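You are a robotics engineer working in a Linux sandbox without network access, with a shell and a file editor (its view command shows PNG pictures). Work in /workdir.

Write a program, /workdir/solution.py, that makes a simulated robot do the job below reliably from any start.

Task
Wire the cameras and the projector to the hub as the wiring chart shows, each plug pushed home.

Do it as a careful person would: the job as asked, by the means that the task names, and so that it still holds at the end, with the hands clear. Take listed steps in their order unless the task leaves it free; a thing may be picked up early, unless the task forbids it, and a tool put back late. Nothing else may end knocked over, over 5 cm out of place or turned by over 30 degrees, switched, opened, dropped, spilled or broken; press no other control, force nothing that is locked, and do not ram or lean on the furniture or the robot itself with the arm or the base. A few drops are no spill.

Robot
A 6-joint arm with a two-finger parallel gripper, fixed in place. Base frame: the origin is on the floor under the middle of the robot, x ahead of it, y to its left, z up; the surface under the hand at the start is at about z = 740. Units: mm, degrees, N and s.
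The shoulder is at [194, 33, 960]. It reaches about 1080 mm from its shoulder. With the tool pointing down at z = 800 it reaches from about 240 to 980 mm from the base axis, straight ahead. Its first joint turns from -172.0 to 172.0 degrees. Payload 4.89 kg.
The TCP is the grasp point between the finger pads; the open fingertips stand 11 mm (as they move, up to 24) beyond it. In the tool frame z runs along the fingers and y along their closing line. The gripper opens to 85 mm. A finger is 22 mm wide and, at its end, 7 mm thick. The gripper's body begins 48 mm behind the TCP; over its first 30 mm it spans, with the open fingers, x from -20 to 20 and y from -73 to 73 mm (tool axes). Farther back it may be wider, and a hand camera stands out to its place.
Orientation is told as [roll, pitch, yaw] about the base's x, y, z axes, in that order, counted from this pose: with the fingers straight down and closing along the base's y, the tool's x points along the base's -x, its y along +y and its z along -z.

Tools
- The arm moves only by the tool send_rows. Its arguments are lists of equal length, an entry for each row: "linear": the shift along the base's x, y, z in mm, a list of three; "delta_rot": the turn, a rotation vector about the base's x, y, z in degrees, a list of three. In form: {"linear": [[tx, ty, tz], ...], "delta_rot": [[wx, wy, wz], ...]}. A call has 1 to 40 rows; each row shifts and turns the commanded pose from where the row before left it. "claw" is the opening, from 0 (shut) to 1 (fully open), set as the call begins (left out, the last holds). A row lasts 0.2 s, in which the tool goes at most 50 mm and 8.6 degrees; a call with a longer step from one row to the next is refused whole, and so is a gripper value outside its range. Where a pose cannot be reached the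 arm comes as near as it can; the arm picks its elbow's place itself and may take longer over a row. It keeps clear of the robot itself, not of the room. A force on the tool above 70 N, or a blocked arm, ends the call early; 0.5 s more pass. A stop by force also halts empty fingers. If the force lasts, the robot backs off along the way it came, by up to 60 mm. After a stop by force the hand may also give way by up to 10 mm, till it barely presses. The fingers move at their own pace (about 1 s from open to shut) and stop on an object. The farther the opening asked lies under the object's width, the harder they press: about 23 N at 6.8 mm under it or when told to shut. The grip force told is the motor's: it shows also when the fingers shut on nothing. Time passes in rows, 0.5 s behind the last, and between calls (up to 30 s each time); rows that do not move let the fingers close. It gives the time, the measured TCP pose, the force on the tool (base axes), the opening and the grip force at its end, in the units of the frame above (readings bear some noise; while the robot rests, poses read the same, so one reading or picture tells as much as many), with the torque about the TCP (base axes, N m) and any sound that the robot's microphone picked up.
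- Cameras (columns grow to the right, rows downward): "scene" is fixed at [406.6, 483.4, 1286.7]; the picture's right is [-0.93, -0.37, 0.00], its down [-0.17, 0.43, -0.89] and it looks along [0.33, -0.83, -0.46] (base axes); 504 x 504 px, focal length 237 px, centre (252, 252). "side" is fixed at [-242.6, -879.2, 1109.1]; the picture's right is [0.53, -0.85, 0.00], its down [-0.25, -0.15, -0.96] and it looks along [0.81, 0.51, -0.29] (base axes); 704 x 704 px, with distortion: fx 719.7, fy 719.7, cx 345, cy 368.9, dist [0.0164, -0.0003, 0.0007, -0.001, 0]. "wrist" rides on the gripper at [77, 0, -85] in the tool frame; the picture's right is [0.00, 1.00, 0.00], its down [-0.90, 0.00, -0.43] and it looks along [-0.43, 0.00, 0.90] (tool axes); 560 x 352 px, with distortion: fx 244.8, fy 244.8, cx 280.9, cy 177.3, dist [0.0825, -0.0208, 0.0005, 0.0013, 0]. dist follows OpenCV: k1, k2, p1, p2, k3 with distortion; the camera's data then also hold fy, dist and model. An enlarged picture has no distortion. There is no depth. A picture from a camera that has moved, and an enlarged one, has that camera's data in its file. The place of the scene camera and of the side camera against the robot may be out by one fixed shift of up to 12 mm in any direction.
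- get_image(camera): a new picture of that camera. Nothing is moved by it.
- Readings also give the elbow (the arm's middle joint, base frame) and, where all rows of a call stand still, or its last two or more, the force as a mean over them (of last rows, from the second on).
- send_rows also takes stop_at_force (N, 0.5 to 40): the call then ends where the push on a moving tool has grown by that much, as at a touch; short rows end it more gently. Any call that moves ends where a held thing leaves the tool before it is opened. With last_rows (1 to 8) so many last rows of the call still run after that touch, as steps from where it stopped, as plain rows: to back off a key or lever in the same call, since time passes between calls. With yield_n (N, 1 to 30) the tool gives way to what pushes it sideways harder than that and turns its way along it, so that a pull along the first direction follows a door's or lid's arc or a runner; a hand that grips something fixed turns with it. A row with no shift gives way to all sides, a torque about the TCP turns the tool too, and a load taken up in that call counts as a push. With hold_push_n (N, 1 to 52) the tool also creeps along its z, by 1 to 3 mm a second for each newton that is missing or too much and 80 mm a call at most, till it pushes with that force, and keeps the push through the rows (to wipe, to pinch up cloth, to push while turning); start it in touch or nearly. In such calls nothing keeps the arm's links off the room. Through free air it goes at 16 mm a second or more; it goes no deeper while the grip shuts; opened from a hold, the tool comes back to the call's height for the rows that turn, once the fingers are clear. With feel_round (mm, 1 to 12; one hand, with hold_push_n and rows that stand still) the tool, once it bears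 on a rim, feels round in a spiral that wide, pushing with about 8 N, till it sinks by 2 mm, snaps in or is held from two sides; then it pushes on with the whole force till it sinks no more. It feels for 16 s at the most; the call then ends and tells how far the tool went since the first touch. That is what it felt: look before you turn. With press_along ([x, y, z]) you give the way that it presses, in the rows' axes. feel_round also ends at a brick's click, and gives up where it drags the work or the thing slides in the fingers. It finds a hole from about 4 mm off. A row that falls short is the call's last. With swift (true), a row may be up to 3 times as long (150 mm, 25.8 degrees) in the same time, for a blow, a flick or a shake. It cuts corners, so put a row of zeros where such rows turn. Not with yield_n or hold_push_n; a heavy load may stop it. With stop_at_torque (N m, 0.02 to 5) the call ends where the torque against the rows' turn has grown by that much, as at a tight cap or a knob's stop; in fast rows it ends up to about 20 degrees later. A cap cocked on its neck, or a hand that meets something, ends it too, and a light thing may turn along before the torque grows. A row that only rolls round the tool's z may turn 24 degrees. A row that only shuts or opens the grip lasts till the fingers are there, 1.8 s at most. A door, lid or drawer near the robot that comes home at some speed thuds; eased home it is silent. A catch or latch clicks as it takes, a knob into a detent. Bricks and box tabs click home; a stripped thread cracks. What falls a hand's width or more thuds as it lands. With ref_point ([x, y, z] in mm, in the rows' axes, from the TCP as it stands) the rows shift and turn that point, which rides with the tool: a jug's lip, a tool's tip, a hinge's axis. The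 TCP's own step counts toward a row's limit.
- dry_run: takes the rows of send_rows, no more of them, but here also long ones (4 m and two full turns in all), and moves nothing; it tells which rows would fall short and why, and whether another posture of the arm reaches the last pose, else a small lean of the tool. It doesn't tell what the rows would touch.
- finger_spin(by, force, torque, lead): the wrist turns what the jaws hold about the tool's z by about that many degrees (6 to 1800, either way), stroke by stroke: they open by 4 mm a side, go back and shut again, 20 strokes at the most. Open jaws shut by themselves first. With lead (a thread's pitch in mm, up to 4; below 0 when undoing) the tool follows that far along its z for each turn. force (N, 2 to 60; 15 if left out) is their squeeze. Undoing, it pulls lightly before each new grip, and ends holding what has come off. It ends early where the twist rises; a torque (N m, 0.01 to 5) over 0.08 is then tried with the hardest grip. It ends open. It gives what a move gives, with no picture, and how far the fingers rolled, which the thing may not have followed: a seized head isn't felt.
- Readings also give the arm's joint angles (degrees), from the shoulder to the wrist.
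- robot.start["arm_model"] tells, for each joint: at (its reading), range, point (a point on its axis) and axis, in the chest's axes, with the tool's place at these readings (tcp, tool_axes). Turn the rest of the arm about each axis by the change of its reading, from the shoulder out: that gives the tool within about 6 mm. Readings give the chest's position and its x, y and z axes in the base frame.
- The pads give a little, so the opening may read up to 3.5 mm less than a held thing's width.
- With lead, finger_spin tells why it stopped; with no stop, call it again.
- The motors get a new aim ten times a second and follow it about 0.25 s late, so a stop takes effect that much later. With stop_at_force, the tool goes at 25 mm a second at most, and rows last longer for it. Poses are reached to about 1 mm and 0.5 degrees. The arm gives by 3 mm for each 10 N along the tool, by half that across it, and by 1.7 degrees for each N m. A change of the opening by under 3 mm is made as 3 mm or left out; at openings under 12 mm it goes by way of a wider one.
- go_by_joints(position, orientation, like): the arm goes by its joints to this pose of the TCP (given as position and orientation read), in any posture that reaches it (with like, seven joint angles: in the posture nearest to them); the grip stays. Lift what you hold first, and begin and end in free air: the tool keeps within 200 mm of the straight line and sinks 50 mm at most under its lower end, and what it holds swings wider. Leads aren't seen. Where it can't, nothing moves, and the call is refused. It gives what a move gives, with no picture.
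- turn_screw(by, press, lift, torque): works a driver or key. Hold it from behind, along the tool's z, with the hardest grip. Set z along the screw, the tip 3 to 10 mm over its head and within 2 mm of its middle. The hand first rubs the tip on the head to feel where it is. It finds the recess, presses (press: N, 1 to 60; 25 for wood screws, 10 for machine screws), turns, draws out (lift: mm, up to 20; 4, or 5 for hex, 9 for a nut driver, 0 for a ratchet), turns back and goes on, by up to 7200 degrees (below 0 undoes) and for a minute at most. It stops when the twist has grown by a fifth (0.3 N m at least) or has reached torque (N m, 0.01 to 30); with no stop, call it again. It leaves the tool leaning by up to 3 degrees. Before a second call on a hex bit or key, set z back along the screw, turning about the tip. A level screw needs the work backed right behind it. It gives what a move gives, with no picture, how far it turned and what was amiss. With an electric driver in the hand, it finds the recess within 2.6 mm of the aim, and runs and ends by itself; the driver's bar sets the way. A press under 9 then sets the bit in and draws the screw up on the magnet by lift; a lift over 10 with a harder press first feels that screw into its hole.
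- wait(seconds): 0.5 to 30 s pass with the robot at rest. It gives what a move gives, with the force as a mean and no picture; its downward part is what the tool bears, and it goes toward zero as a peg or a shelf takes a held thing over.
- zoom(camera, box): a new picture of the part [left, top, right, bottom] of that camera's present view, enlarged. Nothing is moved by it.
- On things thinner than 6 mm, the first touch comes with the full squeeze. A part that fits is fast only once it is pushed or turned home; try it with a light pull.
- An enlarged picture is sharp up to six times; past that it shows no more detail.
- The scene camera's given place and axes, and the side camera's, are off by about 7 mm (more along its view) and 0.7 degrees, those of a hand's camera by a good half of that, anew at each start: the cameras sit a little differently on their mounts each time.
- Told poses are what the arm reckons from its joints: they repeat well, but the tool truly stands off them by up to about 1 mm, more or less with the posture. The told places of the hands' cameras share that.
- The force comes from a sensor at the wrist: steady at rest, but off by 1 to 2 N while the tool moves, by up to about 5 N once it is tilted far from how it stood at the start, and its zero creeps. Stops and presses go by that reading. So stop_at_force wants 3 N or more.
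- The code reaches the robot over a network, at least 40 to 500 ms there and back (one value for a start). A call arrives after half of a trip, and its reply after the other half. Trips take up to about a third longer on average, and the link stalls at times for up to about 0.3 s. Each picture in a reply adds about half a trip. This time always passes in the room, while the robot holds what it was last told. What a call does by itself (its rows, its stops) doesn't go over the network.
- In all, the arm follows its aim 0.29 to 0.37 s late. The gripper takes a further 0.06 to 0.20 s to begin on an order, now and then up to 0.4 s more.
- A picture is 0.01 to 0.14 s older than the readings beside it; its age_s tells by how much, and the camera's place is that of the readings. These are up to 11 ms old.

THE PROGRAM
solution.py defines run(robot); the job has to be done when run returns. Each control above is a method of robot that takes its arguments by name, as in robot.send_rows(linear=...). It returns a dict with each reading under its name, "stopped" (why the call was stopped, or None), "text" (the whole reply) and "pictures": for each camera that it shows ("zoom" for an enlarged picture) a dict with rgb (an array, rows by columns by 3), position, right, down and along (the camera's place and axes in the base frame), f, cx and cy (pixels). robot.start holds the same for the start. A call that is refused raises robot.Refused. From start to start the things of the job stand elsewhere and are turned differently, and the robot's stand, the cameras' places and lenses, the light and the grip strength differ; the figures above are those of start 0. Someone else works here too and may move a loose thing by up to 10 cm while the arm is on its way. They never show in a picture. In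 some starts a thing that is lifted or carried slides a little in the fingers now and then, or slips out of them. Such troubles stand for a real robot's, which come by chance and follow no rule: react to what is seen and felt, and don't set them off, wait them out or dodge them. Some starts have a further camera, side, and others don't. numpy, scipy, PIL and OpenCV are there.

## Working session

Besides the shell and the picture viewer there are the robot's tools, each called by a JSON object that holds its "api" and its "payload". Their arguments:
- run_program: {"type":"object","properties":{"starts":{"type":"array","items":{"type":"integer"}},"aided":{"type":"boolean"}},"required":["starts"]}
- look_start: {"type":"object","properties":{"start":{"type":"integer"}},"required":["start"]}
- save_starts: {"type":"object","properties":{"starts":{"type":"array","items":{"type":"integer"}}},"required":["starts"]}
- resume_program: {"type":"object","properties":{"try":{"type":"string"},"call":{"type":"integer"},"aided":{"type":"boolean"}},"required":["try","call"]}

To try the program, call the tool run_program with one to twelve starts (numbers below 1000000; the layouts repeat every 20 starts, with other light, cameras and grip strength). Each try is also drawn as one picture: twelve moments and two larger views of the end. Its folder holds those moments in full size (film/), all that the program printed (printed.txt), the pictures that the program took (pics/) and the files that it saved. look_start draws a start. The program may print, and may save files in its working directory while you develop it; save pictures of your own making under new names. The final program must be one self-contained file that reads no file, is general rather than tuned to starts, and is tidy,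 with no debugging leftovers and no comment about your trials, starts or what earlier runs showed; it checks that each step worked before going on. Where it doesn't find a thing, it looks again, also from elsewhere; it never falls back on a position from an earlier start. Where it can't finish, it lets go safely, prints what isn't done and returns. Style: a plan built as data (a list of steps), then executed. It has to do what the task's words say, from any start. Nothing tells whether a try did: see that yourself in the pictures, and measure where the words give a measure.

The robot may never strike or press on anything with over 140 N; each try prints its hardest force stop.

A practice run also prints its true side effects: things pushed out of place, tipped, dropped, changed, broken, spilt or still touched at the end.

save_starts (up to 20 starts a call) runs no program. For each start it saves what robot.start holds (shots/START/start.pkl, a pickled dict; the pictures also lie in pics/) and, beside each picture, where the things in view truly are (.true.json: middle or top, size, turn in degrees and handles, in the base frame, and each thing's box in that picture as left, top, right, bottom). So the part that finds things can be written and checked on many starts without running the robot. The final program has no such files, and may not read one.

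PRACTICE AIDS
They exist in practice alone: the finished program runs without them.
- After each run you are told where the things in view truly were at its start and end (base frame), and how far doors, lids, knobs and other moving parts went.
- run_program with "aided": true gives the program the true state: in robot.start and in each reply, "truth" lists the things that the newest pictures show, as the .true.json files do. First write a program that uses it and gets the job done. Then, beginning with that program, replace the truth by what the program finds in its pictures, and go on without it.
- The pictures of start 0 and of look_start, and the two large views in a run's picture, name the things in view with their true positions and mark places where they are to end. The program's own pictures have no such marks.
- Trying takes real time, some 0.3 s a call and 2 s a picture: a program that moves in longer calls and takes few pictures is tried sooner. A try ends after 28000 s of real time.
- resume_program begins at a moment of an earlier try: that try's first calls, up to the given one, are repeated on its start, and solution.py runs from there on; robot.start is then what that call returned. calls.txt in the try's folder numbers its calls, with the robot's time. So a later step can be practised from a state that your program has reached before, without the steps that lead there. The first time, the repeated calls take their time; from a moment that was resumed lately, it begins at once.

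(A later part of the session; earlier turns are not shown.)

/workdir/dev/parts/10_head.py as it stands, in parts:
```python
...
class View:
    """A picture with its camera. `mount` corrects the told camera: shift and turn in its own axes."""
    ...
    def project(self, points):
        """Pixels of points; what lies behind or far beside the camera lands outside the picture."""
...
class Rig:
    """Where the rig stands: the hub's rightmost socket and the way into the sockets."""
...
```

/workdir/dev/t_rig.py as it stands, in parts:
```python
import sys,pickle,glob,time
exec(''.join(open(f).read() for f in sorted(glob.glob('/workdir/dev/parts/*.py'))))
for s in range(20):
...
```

{"api": "run_program", "payload": {"starts": [2,4,6,7,9,12,18,23], "aided": true}}

```text
start 2: the program ran to its end; ended at 146 s after 109 calls; force stops 0; side effects: none; picture: runs/009_start2/film.png
truly, at the start (base frame, mm): blue lead middle [446.0, -477.0, 743.0]; blue plug middle [463.0, -355.0, 745.0], turned -17.0 degrees; blue plug middle [504.0, -385.0, 745.0], turned -14.0 degrees; yellow lead middle [346.0, -692.0, 743.0]; yellow plug middle [429.0, -606.0, 745.0], turned -55.0 degrees; yellow plug middle [456.0, -644.0, 745.0], turned -55.0 degrees; white lead middle [659.0, -265.0, 743.0]; white plug middle [695.0, -155.0, 746.0], turned -28.0 degrees; white plug middle [735.0, -176.0, 746.0], turned -28.0 degrees; red lead middle [450.0, -559.0, 756.0]; red plug middle [535.0, -481.0, 746.0], turned 169.0 degrees; red plug middle [562.0, -533.0, 746.0], turned -49.0 degrees; green lead middle [631.0, -343.0, 744.0]; green plug middle [730.0, -280.0, 746.0], turned -68.0 degrees; green plug middle [744.0, -321.0, 745.0], turned -65.0 degrees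; purple lead middle [209.0, -703.0, 742.0]
truly, at the end (base frame, mm): blue lead middle [446.0, -477.0, 743.0]; blue plug middle [463.0, -355.0, 745.0], turned -17.0 degrees; blue plug middle [504.0, -385.0, 745.0], turned -14.0 degrees; yellow lead middle [346.0, -692.0, 743.0]; yellow plug middle [429.0, -606.0, 745.0], turned -55.0 degrees; yellow plug middle [456.0, -644.0, 745.0], turned -55.0 degrees; white lead middle [659.0, -265.0, 743.0]; white plug middle [695.0, -155.0, 746.0], turned -28.0 degrees; white plug middle [735.0, -176.0, 746.0], turned -28.0 degrees; red lead middle [450.0, -559.0, 756.0]; red plug middle [535.0, -481.0, 746.0], turned 169.0 degrees; red plug middle [562.0, -533.0, 746.0], turned -49.0 degrees; green lead middle [631.0, -343.0, 744.0]; green plug middle [730.0, -280.0, 746.0], turned -68.0 degrees; green plug middle [744.0, -321.0, 745.0], turned -65.0 degrees; purple lead middle [209.0, -703.0, 742.0]
spot [ 465.6 -584.6  785. ] -42.0 0.55
spot [ 465.4 -662.4  785. ] -48.0 0.53
lock [ 500.1 -691.2  785.8] -45.0 0.9
fit [ 503.9 -694.7  782.6] -45.18 [ 0.26 -0.15  8.08  0.1  -0.09 -0.12] 16 6
fit [ 504.2 -694.7  785.1] -45.01 [-0.09  2.03  6.67  0.1  -0.24 -0.05] 40 12
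fit [ 504.2 -694.7  785.1] -45.01 [-0.08  2.03  6.67  0.1  -0.24 -0.05] 40 12

start 4: the program ran to its end; ended at 126 s after 109 calls; force stops 0; side effects: none; picture: runs/009_start4/film.png
truly, at the start (base frame, mm): blue lead middle [315.0, -411.0, 743.0]; blue plug middle [386.0, -318.0, 745.0], turned -48.0 degrees; blue plug middle [416.0, -353.0, 745.0], turned -49.0 degrees; yellow lead middle [262.0, -737.0, 743.0]; yellow plug middle [288.0, -621.0, 745.0], turned -24.0 degrees; yellow plug middle [330.0, -639.0, 745.0], turned -24.0 degrees; white lead middle [506.0, -222.0, 743.0]; white plug middle [584.0, -135.0, 746.0], turned -53.0 degrees; white plug middle [612.0, -171.0, 746.0], turned -53.0 degrees; red lead middle [393.0, -456.0, 743.0]; red plug middle [500.0, -408.0, 746.0], turned -78.0 degrees; red plug middle [510.0, -453.0, 746.0], turned -78.0 degrees; green lead middle [490.0, -343.0, 759.0]; green plug middle [570.0, -275.0, 745.0], turned -66.0 degrees; green plug middle [589.0, -317.0, 745.0], turned -66.0 degrees; purple lead middle [122.0, -609.0, 743.0]
truly, at the end (base frame, mm): blue lead middle [315.0, -411.0, 743.0]; blue plug middle [386.0, -318.0, 745.0], turned -48.0 degrees; blue plug middle [416.0, -353.0, 745.0], turned -49.0 degrees; yellow lead middle [262.0, -737.0, 743.0]; yellow plug middle [288.0, -621.0, 745.0], turned -24.0 degrees; yellow plug middle [330.0, -639.0, 745.0], turned -24.0 degrees; white lead middle [506.0, -222.0, 743.0]; white plug middle [584.0, -135.0, 746.0], turned -53.0 degrees; white plug middle [612.0, -171.0, 746.0], turned -53.0 degrees; red lead middle [393.0, -456.0, 743.0]; red plug middle [500.0, -408.0, 746.0], turned -78.0 degrees; red plug middle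 [510.0, -453.0, 746.0], turned -78.0 degrees; green lead middle [490.0, -343.0, 759.0]; green plug middle [570.0, -275.0, 745.0], turned -66.0 degrees; green plug middle [589.0, -317.0, 745.0], turned -66.0 degrees; purple lead middle [122.0, -609.0, 743.0]
spot [ 383.4 -568.7  785. ] -44.0 0.51
spot [ 363.4 -620.4  785. ] -48.0 0.51
lock [ 400.1 -658.6  781.6] -45.0 0.82
fit [ 397.8 -658.7  784.8] -44.91 [-0.56  0.91 -5.2   0.06  0.22 -0.17] 14 6
fit [ 397.7 -658.6  785. ] -44.98 [-0.59  0.97 -5.37  0.09  0.21 -0.21] 38 12
fit [ 397.7 -658.6  785. ] -44.98 [-0.59  0.98 -5.38  0.09  0.21 -0.21] 38 12

start 6: the program ran to its end; ended at 164 s after 121 calls; force stops 0; side effects: none; picture: runs/009_start6/film.png
truly, at the start (base frame, mm): blue lead middle [262.0, -474.0, 743.0]; blue plug middle [329.0, -382.0, 746.0], turned -51.0 degrees; blue plug middle [358.0, -417.0, 745.0], turned -51.0 degrees; yellow lead middle [214.0, -809.0, 743.0]; yellow plug middle [252.0, -696.0, 745.0], turned -30.0 degrees; yellow plug middle [292.0, -718.0, 745.0], turned -30.0 degrees; white lead middle [400.0, -324.0, 743.0]; white plug middle [465.0, -228.0, 746.0], turned -56.0 degrees; white plug middle [491.0, -266.0, 746.0], turned -56.0 degrees; red lead middle [377.0, -618.0, 743.0]; red plug middle [402.0, -507.0, 746.0], turned -17.0 degrees; red plug middle [446.0, -520.0, 746.0], turned -17.0 degrees; green lead middle [610.0, -335.0, 743.0]; green plug middle [692.0, -251.0, 745.0], turned -56.0 degrees; green plug middle [718.0, -289.0, 745.0], turned -56.0 degrees; purple lead middle [107.0, -615.0, 743.0]
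truly, at the end (base frame, mm): blue lead middle [262.0, -474.0, 743.0]; blue plug middle [329.0, -382.0, 746.0], turned -51.0 degrees; blue plug middle [358.0, -417.0, 745.0], turned -51.0 degrees; yellow lead middle [214.0, -809.0, 743.0]; yellow plug middle [252.0, -696.0, 745.0], turned -30.0 degrees; yellow plug middle [292.0, -718.0, 745.0], turned -30.0 degrees; white lead middle [400.0, -324.0, 743.0]; white plug middle [465.0, -228.0, 746.0], turned -56.0 degrees; white plug middle [491.0, -266.0, 746.0], turned -56.0 degrees; red lead middle [377.0, -618.0, 743.0]; red plug middle [402.0, -507.0, 746.0], turned -17.0 degrees; red plug middle [446.0, -520.0, 746.0], turned -17.0 degrees; green lead middle [610.0, -335.0, 743.0]; green plug middle [692.0, -251.0, 745.0], turned -56.0 degrees; green plug middle [718.0, -289.0, 745.0], turned -56.0 degrees; purple lead middle [107.0, -615.0, 743.0]
spot [ 323.4 -646.7  785. ] -44.0 0.49
spot [ 361.3 -696.6  785. ] -46.0 0.44
spot [ 343.3 -642.6  785. ] -46.0 0.4
spot [ 345.6 -674.6  785. ] -42.0 0.44
spot [ 341.4 -664.7  785. ] -44.0 0.35
spot [ 337.3 -672.6  785. ] -46.0 0.47
lock [ 363.8 -699.4  784.6] -45.0 0.92
fit [ 363.4 -695.1  786.6] -44.65 [ 1.46  2.05 -4.41 -0.54 -0.41  0.16] 14 6
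fit [ 363.1 -694.6  785. ] -44.96 [ 2.37  1.01 -3.7  -0.62 -0.16  0.03] 38 12
fit [ 363.1 -694.6  785. ] -44.96 [ 2.37  1.01 -3.71 -0.62 -0.16  0.03] 38 12

start 7: the program ran to its end; ended at 114 s after 109 calls; force stops 0; side effects: none; picture: runs/009_start7/film.png
truly, at the start (base frame, mm): blue lead middle [297.0, -555.0, 744.0]; blue plug middle [386.0, -482.0, 745.0], turned -63.0 degrees; blue plug middle [407.0, -523.0, 745.0], turned -63.0 degrees; yellow lead middle [196.0, -782.0, 744.0]; yellow plug middle [296.0, -720.0, 745.0], turned 126.0 degrees; yellow plug middle [305.0, -753.0, 746.0], turned 99.0 degrees; white lead middle [473.0, -424.0, 743.0]; white plug middle [538.0, -327.0, 746.0], turned -45.0 degrees; white plug middle [571.0, -360.0, 746.0], turned -45.0 degrees; red lead middle [252.0, -654.0, 743.0]; red plug middle [332.0, -563.0, 746.0], turned -52.0 degrees; red plug middle [353.0, -605.0, 746.0], turned -50.0 degrees; green lead middle [647.0, -503.0, 743.0]; green plug middle [678.0, -399.0, 745.0], turned -14.0 degrees; green plug middle [722.0, -410.0, 745.0], turned -14.0 degrees; purple lead middle [118.0, -697.0, 745.0]
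truly, at the end (base frame, mm): blue lead middle [297.0, -555.0, 744.0]; blue plug middle [386.0, -482.0, 745.0], turned -63.0 degrees; blue plug middle [407.0, -523.0, 745.0], turned -63.0 degrees; yellow lead middle [196.0, -782.0, 744.0]; yellow plug middle [296.0, -720.0, 745.0], turned 126.0 degrees; yellow plug middle [305.0, -753.0, 746.0], turned 99.0 degrees; white lead middle [473.0, -424.0, 743.0]; white plug middle [538.0, -327.0, 746.0], turned -45.0 degrees; white plug middle [571.0, -360.0, 746.0], turned -45.0 degrees; red lead middle [252.0, -654.0, 743.0]; red plug middle [332.0, -563.0, 746.0], turned -52.0 degrees; red plug middle [353.0, -605.0, 746.0], turned -50.0 degrees; green lead middle [647.0, -503.0, 743.0]; green plug middle [678.0, -399.0, 745.0], turned -14.0 degrees; green plug middle [722.0, -410.0, 745.0], turned -14.0 degrees; purple lead middle [118.0, -697.0, 745.0]
spot [ 385.3 -798.6  785. ] -46.0 0.71
spot [ 377.4 -790.7  785. ] -44.0 0.54
lock [ 395.9 -803.8  789.4] -45.0 0.86
fit [ 398.4 -800.4  786.4] -44.8 [ 0.95 -2.12  2.29 -0.25 -0.77 -0.04] 16 6
fit [ 397.6 -800.5  785.2] -45.0 [ 0.69 -3.04  2.76 -0.27 -0.67 -0.18] 40 12
fit [ 397.6 -800.5  785.2] -45.0 [ 0.67 -3.03  2.75 -0.27 -0.68 -0.18] 40 12

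start 9: the program ran to its end; ended at 137 s after 109 calls; force stops 0; side effects: none; picture: runs/009_start9/film.png
truly, at the start (base frame, mm): blue lead middle [323.0, -538.0, 743.0]; blue plug middle [408.0, -457.0, 745.0], turned -58.0 degrees; blue plug middle [432.0, -496.0, 745.0], turned -58.0 degrees; yellow lead middle [251.0, -857.0, 743.0]; yellow plug middle [280.0, -741.0, 745.0], turned -25.0 degrees; yellow plug middle [322.0, -761.0, 745.0], turned -25.0 degrees; white lead middle [553.0, -422.0, 743.0]; white plug middle [552.0, -305.0, 746.0], turned -11.0 degrees; white plug middle [597.0, -313.0, 746.0], turned -11.0 degrees; red lead middle [455.0, -648.0, 743.0]; red plug middle [464.0, -531.0, 746.0], turned -16.0 degrees; red plug middle [509.0, -543.0, 746.0], turned -16.0 degrees; green lead middle [569.0, -521.0, 744.0]; green plug middle [637.0, -439.0, 745.0], turned -53.0 degrees; green plug middle [664.0, -476.0, 745.0], turned -53.0 degrees; purple lead middle [147.0, -686.0, 743.0]
truly, at the end (base frame, mm): blue lead middle [323.0, -538.0, 743.0]; blue plug middle [408.0, -457.0, 745.0], turned -58.0 degrees; blue plug middle [432.0, -496.0, 745.0], turned -58.0 degrees; yellow lead middle [251.0, -857.0, 743.0]; yellow plug middle [280.0, -741.0, 745.0], turned -25.0 degrees; yellow plug middle [322.0, -761.0, 745.0], turned -25.0 degrees; white lead middle [553.0, -422.0, 743.0]; white plug middle [552.0, -305.0, 746.0], turned -11.0 degrees; white plug middle [597.0, -313.0, 746.0], turned -11.0 degrees; red lead middle [455.0, -648.0, 743.0]; red plug middle [464.0, -531.0, 746.0], turned -16.0 degrees; red plug middle [509.0, -543.0, 746.0], turned -16.0 degrees; green lead middle [569.0, -521.0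, 744.0]; green plug middle [637.0, -439.0, 745.0], turned -53.0 degrees; green plug middle [664.0, -476.0, 745.0], turned -53.0 degrees; purple lead middle [147.0, -686.0, 743.0]
spot [ 391.9 -660.4  785. ] -40.0 0.46
spot [ 393.4 -728.4  785. ] -48.0 0.52
lock [ 434.6 -764.2  785.2] -44.0 0.53
fit [ 432.8 -765.5  779.8] -45.3 [-1.45 -3.79 -5.72 -0.16  0.07 -0.39] 5 3
fit [ 433.4 -765.8  784.6] -45.07 [-2.44 -0.78 -7.85  0.13 -0.21 -0.26] 40 12
fit [ 433.4 -765.8  784.6] -45.07 [-2.45 -0.79 -7.85  0.14 -0.21 -0.26] 40 12

start 12: the program ran to its end; ended at 201 s after 154 calls; force stops 0; side effects: none; picture: runs/009_start12/film.png
truly, at the start (base frame, mm): blue lead middle [390.0, -434.0, 743.0]; blue plug middle [483.0, -363.0, 745.0], turned -64.0 degrees; blue plug middle [503.0, -404.0, 745.0], turned -64.0 degrees; yellow lead middle [386.0, -725.0, 743.0]; yellow plug middle [405.0, -607.0, 745.0], turned -20.0 degrees; yellow plug middle [448.0, -623.0, 745.0], turned -20.0 degrees; white lead middle [621.0, -323.0, 743.0]; white plug middle [638.0, -207.0, 746.0], turned -20.0 degrees; white plug middle [682.0, -223.0, 746.0], turned -20.0 degrees; red lead middle [482.0, -633.0, 743.0]; red plug middle [492.0, -516.0, 746.0], turned -15.0 degrees; red plug middle [536.0, -528.0, 746.0], turned -15.0 degrees; green lead middle [798.0, -336.0, 743.0]; green plug middle [814.0, -227.0, 745.0], turned -8.0 degrees; green plug middle [859.0, -233.0, 745.0], turned -8.0 degrees; purple lead middle [268.0, -663.0, 743.0]
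truly, at the end (base frame, mm): blue lead middle [390.0, -434.0, 743.0]; blue plug middle [483.0, -363.0, 745.0], turned -64.0 degrees; blue plug middle [503.0, -404.0, 745.0], turned -64.0 degrees; yellow lead middle [386.0, -725.0, 743.0]; yellow plug middle [405.0, -607.0, 745.0], turned -20.0 degrees; yellow plug middle [448.0, -623.0, 745.0], turned -20.0 degrees; white lead middle [621.0, -323.0, 743.0]; white plug middle [638.0, -207.0, 746.0], turned -20.0 degrees; white plug middle [682.0, -223.0, 746.0], turned -20.0 degrees; red lead middle [482.0, -633.0, 743.0]; red plug middle [492.0, -516.0, 746.0], turned -15.0 degrees; red plug middle [536.0, -528.0, 746.0], turned -15.0 degrees; green lead middle [798.0, -336.0, 743.0]; green plug middle [814.0, -227.0, 745.0], turned -8.0 degrees; green plug middle [859.0, -233.0, 745.0], turned -8.0 degrees; purple lead middle [268.0, -663.0, 743.0]
spot [ 461.  -583.5  785. ] -36.0 0.49
spot [ 451.3 -660.6  785. ] -46.0 0.51
lock [ 495.  -687.1  791.8] -45.0 0.53
spot [ 443.4 -664.7  785. ] -44.0 0.4
spot [ 499.3 -690.6  785. ] -46.0 0.48
lock [ 503.5 -694.4  787. ] -45.0 0.84
fit [ 504.8 -694.9  787.4] -44.97 [ 0.61 -0.51  1.62  0.42 -0.06  0.14] 16 6
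fit [ 505.  -694.5  786.2] -44.95 [ 1.11 -1.47  2.22  0.4  -0.02  0.19] 40 12
fit [ 505.  -694.5  786.1] -44.95 [ 1.12 -1.47  2.22  0.4  -0.02  0.19] 40 12

start 18: the program ran to its end; ended at 111 s after 109 calls; force stops 0; side effects: none; picture: runs/009_start18/film.png
truly, at the start (base frame, mm): blue lead middle [484.0, -528.0, 744.0]; blue plug middle [511.0, -412.0, 745.0], turned -22.0 degrees; blue plug middle [554.0, -436.0, 748.0], turned -25.0 degrees; yellow lead middle [399.0, -808.0, 743.0]; yellow plug middle [442.0, -697.0, 746.0], turned -31.0 degrees; yellow plug middle [481.0, -720.0, 745.0], turned -31.0 degrees; white lead middle [595.0, -306.0, 743.0]; white plug middle [697.0, -250.0, 746.0], turned -73.0 degrees; white plug middle [711.0, -294.0, 746.0], turned -73.0 degrees; red lead middle [461.0, -656.0, 744.0]; red plug middle [485.0, -542.0, 746.0], turned -24.0 degrees; red plug middle [530.0, -560.0, 746.0], turned -24.0 degrees; green lead middle [571.0, -468.0, 743.0]; green plug middle [652.0, -385.0, 745.0], turned -55.0 degrees; green plug middle [679.0, -423.0, 745.0], turned -56.0 degrees; purple lead middle [264.0, -749.0, 743.0]
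truly, at the end (base frame, mm): blue lead middle [484.0, -528.0, 744.0]; blue plug middle [511.0, -412.0, 745.0], turned -22.0 degrees; blue plug middle [554.0, -436.0, 748.0], turned -25.0 degrees; yellow lead middle [399.0, -808.0, 743.0]; yellow plug middle [442.0, -697.0, 746.0], turned -31.0 degrees; yellow plug middle [481.0, -720.0, 745.0], turned -31.0 degrees; white lead middle [595.0, -306.0, 743.0]; white plug middle [697.0, -250.0, 746.0], turned -73.0 degrees; white plug middle [711.0, -294.0, 746.0], turned -73.0 degrees; red lead middle [461.0, -656.0, 744.0]; red plug middle [485.0, -542.0, 746.0], turned -24.0 degrees; red plug middle [530.0, -560.0, 746.0], turned -24.0 degrees; green lead middle [571.0, -468.0, 743.0]; green plug middle [652.0, -385.0, 745.0], turned -55.0 degrees; green plug middle [679.0, -423.0, 745.0], turned -56.0 degrees; purple lead middle [264.0, -749.0, 743.0]
spot [ 455.4 -646.7  785. ] -44.0 0.53
spot [ 465.4 -728.4  785. ] -48.0 0.51
lock [ 501.1 -761.9  782.8] -45.0 0.89
fit [ 504.1 -765.8  786.7] -45.0 [-1.32  6.43  0.76 -0.22 -0.19  0.01] 15 6
fit [ 504.2 -765.7  785. ] -44.95 [-1.12  5.35  1.54 -0.29 -0.16  0.06] 39 12
fit [ 504.2 -765.7  785. ] -44.95 [-1.11  5.34  1.54 -0.29 -0.16  0.06] 39 12

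start 23: the program ran to its end; ended at 154 s after 109 calls; force stops 0; side effects: none; picture: runs/009_start23/film.png
truly, at the start (base frame, mm): blue lead middle [596.0, -453.0, 744.0]; blue plug middle [666.0, -363.0, 746.0], turned -53.0 degrees; blue plug middle [702.0, -394.0, 745.0], turned -49.0 degrees; yellow lead middle [335.0, -675.0, 744.0]; yellow plug middle [449.0, -625.0, 745.0], turned -76.0 degrees; yellow plug middle [450.0, -675.0, 745.0], turned -75.0 degrees; white lead middle [757.0, -295.0, 744.0]; white plug middle [796.0, -186.0, 746.0], turned -34.0 degrees; white plug middle [837.0, -209.0, 746.0], turned -33.0 degrees; red lead middle [457.0, -553.0, 743.0]; red plug middle [529.0, -460.0, 746.0], turned -49.0 degrees; red plug middle [559.0, -495.0, 746.0], turned -49.0 degrees; green lead middle [669.0, -352.0, 743.0]; green plug middle [718.0, -247.0, 745.0], turned -37.0 degrees; green plug middle [757.0, -275.0, 745.0], turned -35.0 degrees; purple lead middle [246.0, -716.0, 743.0]
truly, at the end (base frame, mm): blue lead middle [596.0, -453.0, 744.0]; blue plug middle [666.0, -363.0, 746.0], turned -53.0 degrees; blue plug middle [702.0, -394.0, 745.0], turned -49.0 degrees; yellow lead middle [335.0, -675.0, 744.0]; yellow plug middle [449.0, -625.0, 745.0], turned -76.0 degrees; yellow plug middle [450.0, -675.0, 745.0], turned -75.0 degrees; white lead middle [757.0, -295.0, 744.0]; white plug middle [796.0, -186.0, 746.0], turned -34.0 degrees; white plug middle [837.0, -209.0, 746.0], turned -33.0 degrees; red lead middle [457.0, -553.0, 743.0]; red plug middle [529.0, -460.0, 746.0], turned -49.0 degrees; red plug middle [559.0, -495.0, 746.0], turned -49.0 degrees; green lead middle [669.0, -352.0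, 743.0]; green plug middle [718.0, -247.0, 745.0], turned -37.0 degrees; green plug middle [757.0, -275.0, 745.0], turned -35.0 degrees; purple lead middle [246.0, -716.0, 743.0]
spot [ 445.3 -690.6  785. ] -46.0 0.61
spot [ 485.4 -670.7  785. ] -44.0 0.53
lock [ 502.9 -693.6  782.8] -46.0 0.86
fit [ 504.  -694.1  787.3] -45.26 [ 0.93  4.54 -0.86 -0.11  0.14  0.3 ] 14 6
fit [ 504.1 -694.6  785.2] -45.0 [ 0.11  2.73  0.32 -0.12 -0.03  0.43] 37 12
fit [ 504.1 -694.6  785.2] -45.0 [ 0.13  2.71  0.33 -0.11 -0.02  0.43] 37 12
```

```bash
cd /workdir; cat > dev/ld.py <<'EOF'
import sys,pickle,glob,time,json,os
exec(''.join(open(f).read() for f in sorted(glob.glob('/workdir/dev/parts/*.py'))))
def datas():
    for f in sorted(glob.glob('/workdir/runs/00[89]_start*/data.pkl')):
        d=pickle.load(open(f,'rb')); d['rig']=Rig(d['origin'],d['yaw']); d['name']=f.split('start')[1].split('/')[0]; yield d
def grid(ims,cols,out='/workdir/pics/m.png',sc=1):
    ims=[cv2.resize(i,None,fx=sc,fy=sc,interpolation=cv2.INTER_AREA) for i in ims]
    H=max(i.shape[0] for i in ims); W=max(i.shape[1] for i in ims)
    ims=[np.pad(i,((0,H-i.shape[0]+2),(0,W-i.shape[1]+2),(0,0))) for i in ims]
    while len(ims)%cols: ims.append(np.zeros_like(ims[0]))
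    cv2.imwrite(out,np.vstack([np.hstack(ims[i:i+cols]) for i in range(0,len(ims),cols)])[:,:,::-1])
def lab(im,t):
    im=np.ascontiguousarray(im).copy(); cv2.putText(im,str(t),(3,16),0,0.55,(255,0,255),1); return im
EOF
cat > dev/v1.py <<'EOF'
exec(open('/workdir/dev/ld.py').read())
ims=[]
for d in datas():
    w=[c for c in d['close'] if c[0]['name']=='white plug'][0]; b=[c for c in d['close'] if c[0]['name']=='blue plug'][0]
    ims+=[lab(d['over'][0]['rgb'],d['name']),w[1]['rgb'],b[2]['rgb']]
    print(d['name'],[np.median(p['rgb'].reshape(-1,3),0).astype(int).tolist() for p in (d['over'][0],d['over'][1],w[1],w[2],b[1],b[2])])
grid(ims,6,sc=0.55)
EOF
python3 dev/v1.py
```

```text
1 [[217, 238, 255], [203, 221, 245], [172, 194, 221], [171, 193, 220], [204, 226, 254], [186, 208, 238]]
19 [[206, 211, 228], [183, 186, 201], [156, 164, 181], [162, 171, 189], [179, 186, 205], [180, 189, 212]]
12 [[192, 207, 223], [197, 212, 229], [160, 175, 194], [159, 175, 193], [187, 202, 220], [182, 198, 217]]
18 [[194, 222, 245], [193, 220, 242], [167, 198, 224], [172, 203, 230], [204, 233, 254], [192, 222, 247]]
2 [[190, 209, 229], [194, 213, 234], [165, 185, 208], [172, 193, 217], [203, 222, 245], [194, 214, 239]]
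23 [[215, 231, 253], [217, 233, 254], [177, 194, 216], [183, 201, 225], [190, 209, 243], [180, 199, 236]]
4 [[176, 203, 232], [186, 213, 246], [151, 179, 211], [154, 182, 215], [168, 196, 231], [155, 183, 218]]
6 [[201, 232, 254], [181, 209, 243], [174, 206, 245], [149, 177, 212], [205, 236, 255], [185, 217, 253]]
7 [[198, 218, 241], [201, 220, 242], [160, 179, 203], [172, 193, 219], [189, 209, 234], [191, 212, 241]]
9 [[183, 214, 235], [198, 231, 253], [186, 218, 241], [191, 224, 246], [191, 221, 248], [191, 221, 252]]
```

View /workdir/pics/m.png

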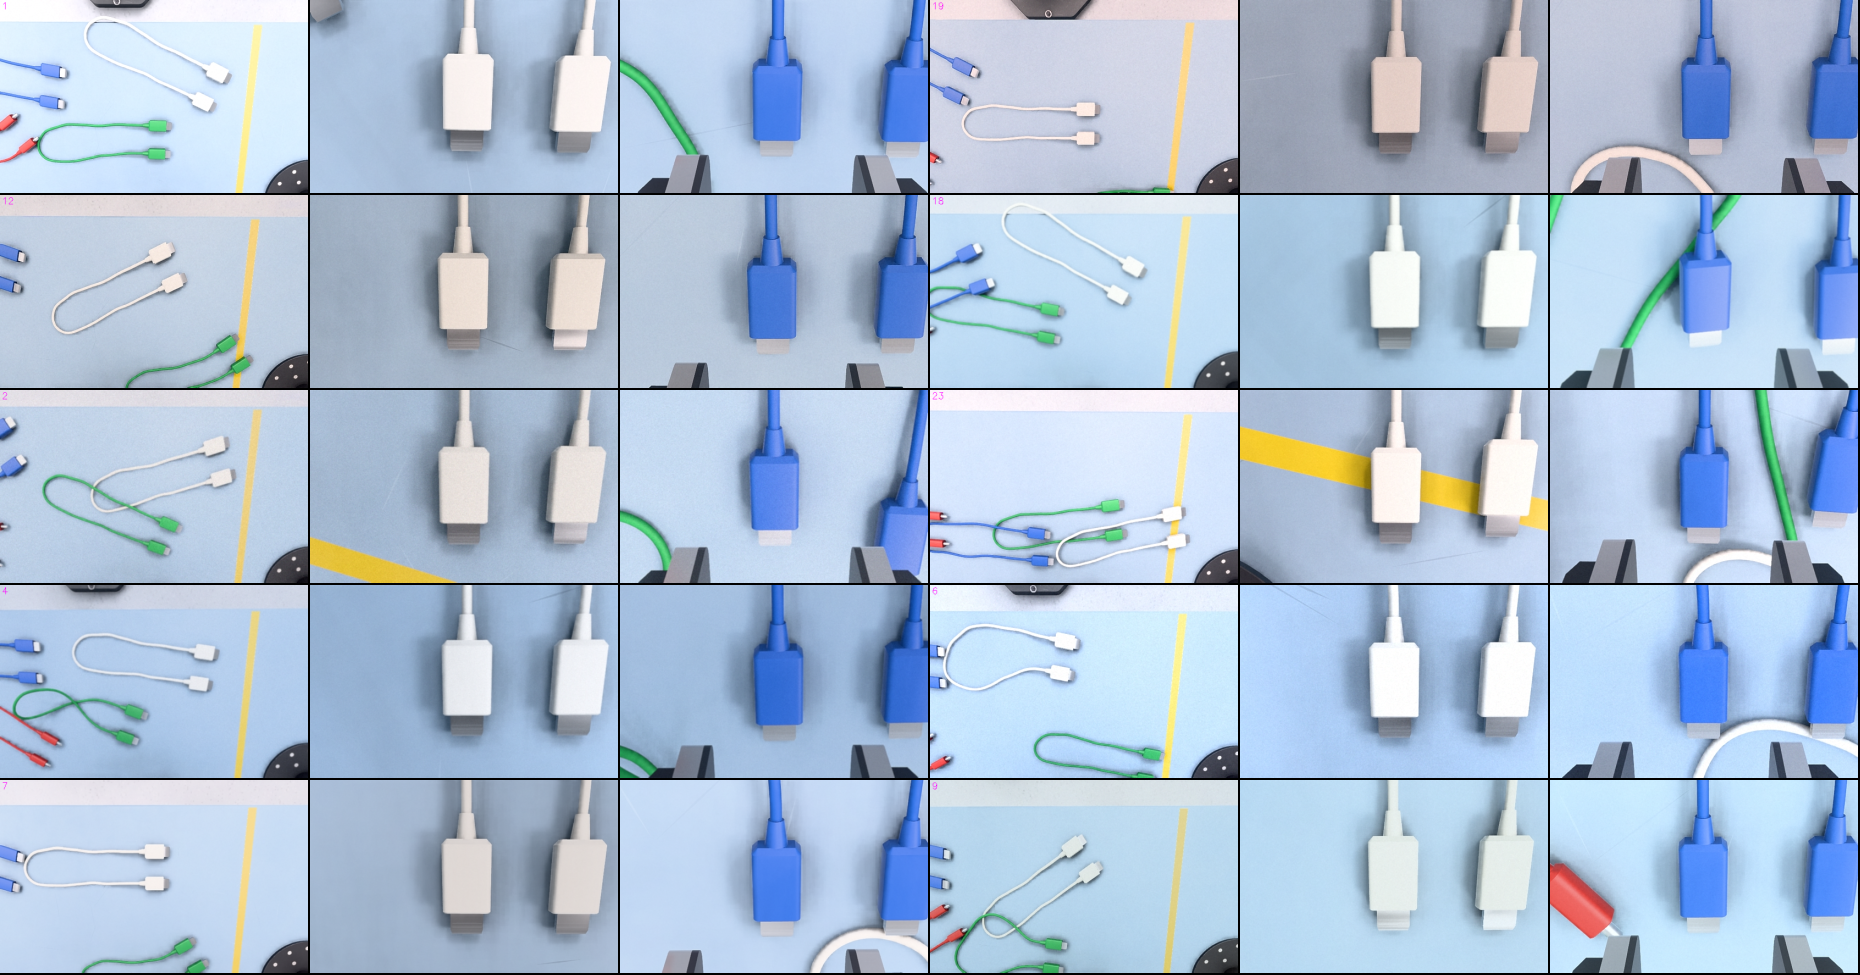

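```bash
cd /workdir; cat > dev/v2.py <<'EOF'
exec(open('/workdir/dev/ld.py').read())
from collections import defaultdict
S=defaultdict(list)
for d in datas():
    for t in d['truth']:
        if 'plug' not in t['name']: continue
        for kind,p in [('o',p) for p in d['over']]+[('c',p) for c in d['close'] for p in c[1:]]:
            v=View(p,d['mount']); u=v.project(np.array(t['centre'])+[0,0,5]).round().astype(int)
            if (u>5).all() and (u<v.size-5).all():
                T=np.median(v.rgb.reshape(-1,3),0); c=v.rgb[u[1]-2:u[1]+3,u[0]-2:u[0]+3].reshape(-1,3).mean(0)
                N=c/T; m=N.max(); 
                hsv=cv2.cvtColor((N/m).astype(np.float32)[None,None],cv2.COLOR_RGB2HSV)[0,0]
                S[t['name']].append([(hsv[0]+20)%360-20,hsv[1],m,np.log(N[0]/N[2])])
    for p in d['over']:
        T=np.median(p['rgb'].reshape(-1,3),0); N=(cv2.blur(p['rgb'],(3,3))/T).astype(np.float32); hsv=cv2.cvtColor(N/N.max(2,keepdims=True),cv2.COLOR_RGB2HSV)
        m=(hsv[...,0]>245)&(hsv[...,0]<320)&(hsv[...,1]>0.3); m=cv2.erode(m.astype(np.uint8),np.ones((5,5)))>0
        if m.sum()>20: S['purple'].append([*np.median(hsv[m],0)[:2],np.median(N.max(2)[m]),0])
for k,v in S.items(): print(k,len(v),np.percentile(v,[0,5,50,95,100],axis=0).T.round(2).tolist())
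EOF
python3 dev/v2.py
```

```text
blue plug 114 [[215.4, 216.44, 222.5, 227.68, 230.81], [0.3, 0.36, 0.48, 0.64, 0.68], [0.93, 0.97, 1.0, 1.01, 1.07], [-1.15, -1.02, -0.66, -0.44, -0.36]]
yellow plug 73 [[34.39, 35.9, 37.44, 42.86, 50.86], [0.45, 0.48, 0.56, 0.7, 0.76], [1.13, 1.2, 1.28, 1.46, 1.51], [0.59, 0.65, 0.83, 1.21, 1.43]]
white plug 104 [[21.22, 24.56, 26.84, 31.0, 32.78], [0.15, 0.16, 0.24, 0.26, 0.29], [1.17, 1.21, 1.41, 1.53, 1.59], [0.16, 0.17, 0.27, 0.3, 0.34]]
red plug 84 [[2.26, 3.07, 4.07, 5.39, 5.88], [0.55, 0.58, 0.68, 0.77, 0.79], [1.13, 1.17, 1.23, 1.36, 1.41], [0.8, 0.86, 1.13, 1.48, 1.57]]
green plug 65 [[119.18, 122.26, 128.91, 132.35, 135.79], [0.39, 0.43, 0.55, 0.61, 0.63], [0.81, 0.85, 0.96, 1.08, 1.12], [-0.37, -0.26, -0.17, -0.03, 0.01]]
purple 18 [[288.08, 288.43, 290.29, 293.14, 293.41], [0.33, 0.35, 0.4, 0.45, 0.5], [0.93, 0.98, 1.0, 1.01, 1.01], [0.0, 0.0, 0.0, 0.0, 0.0]]
```

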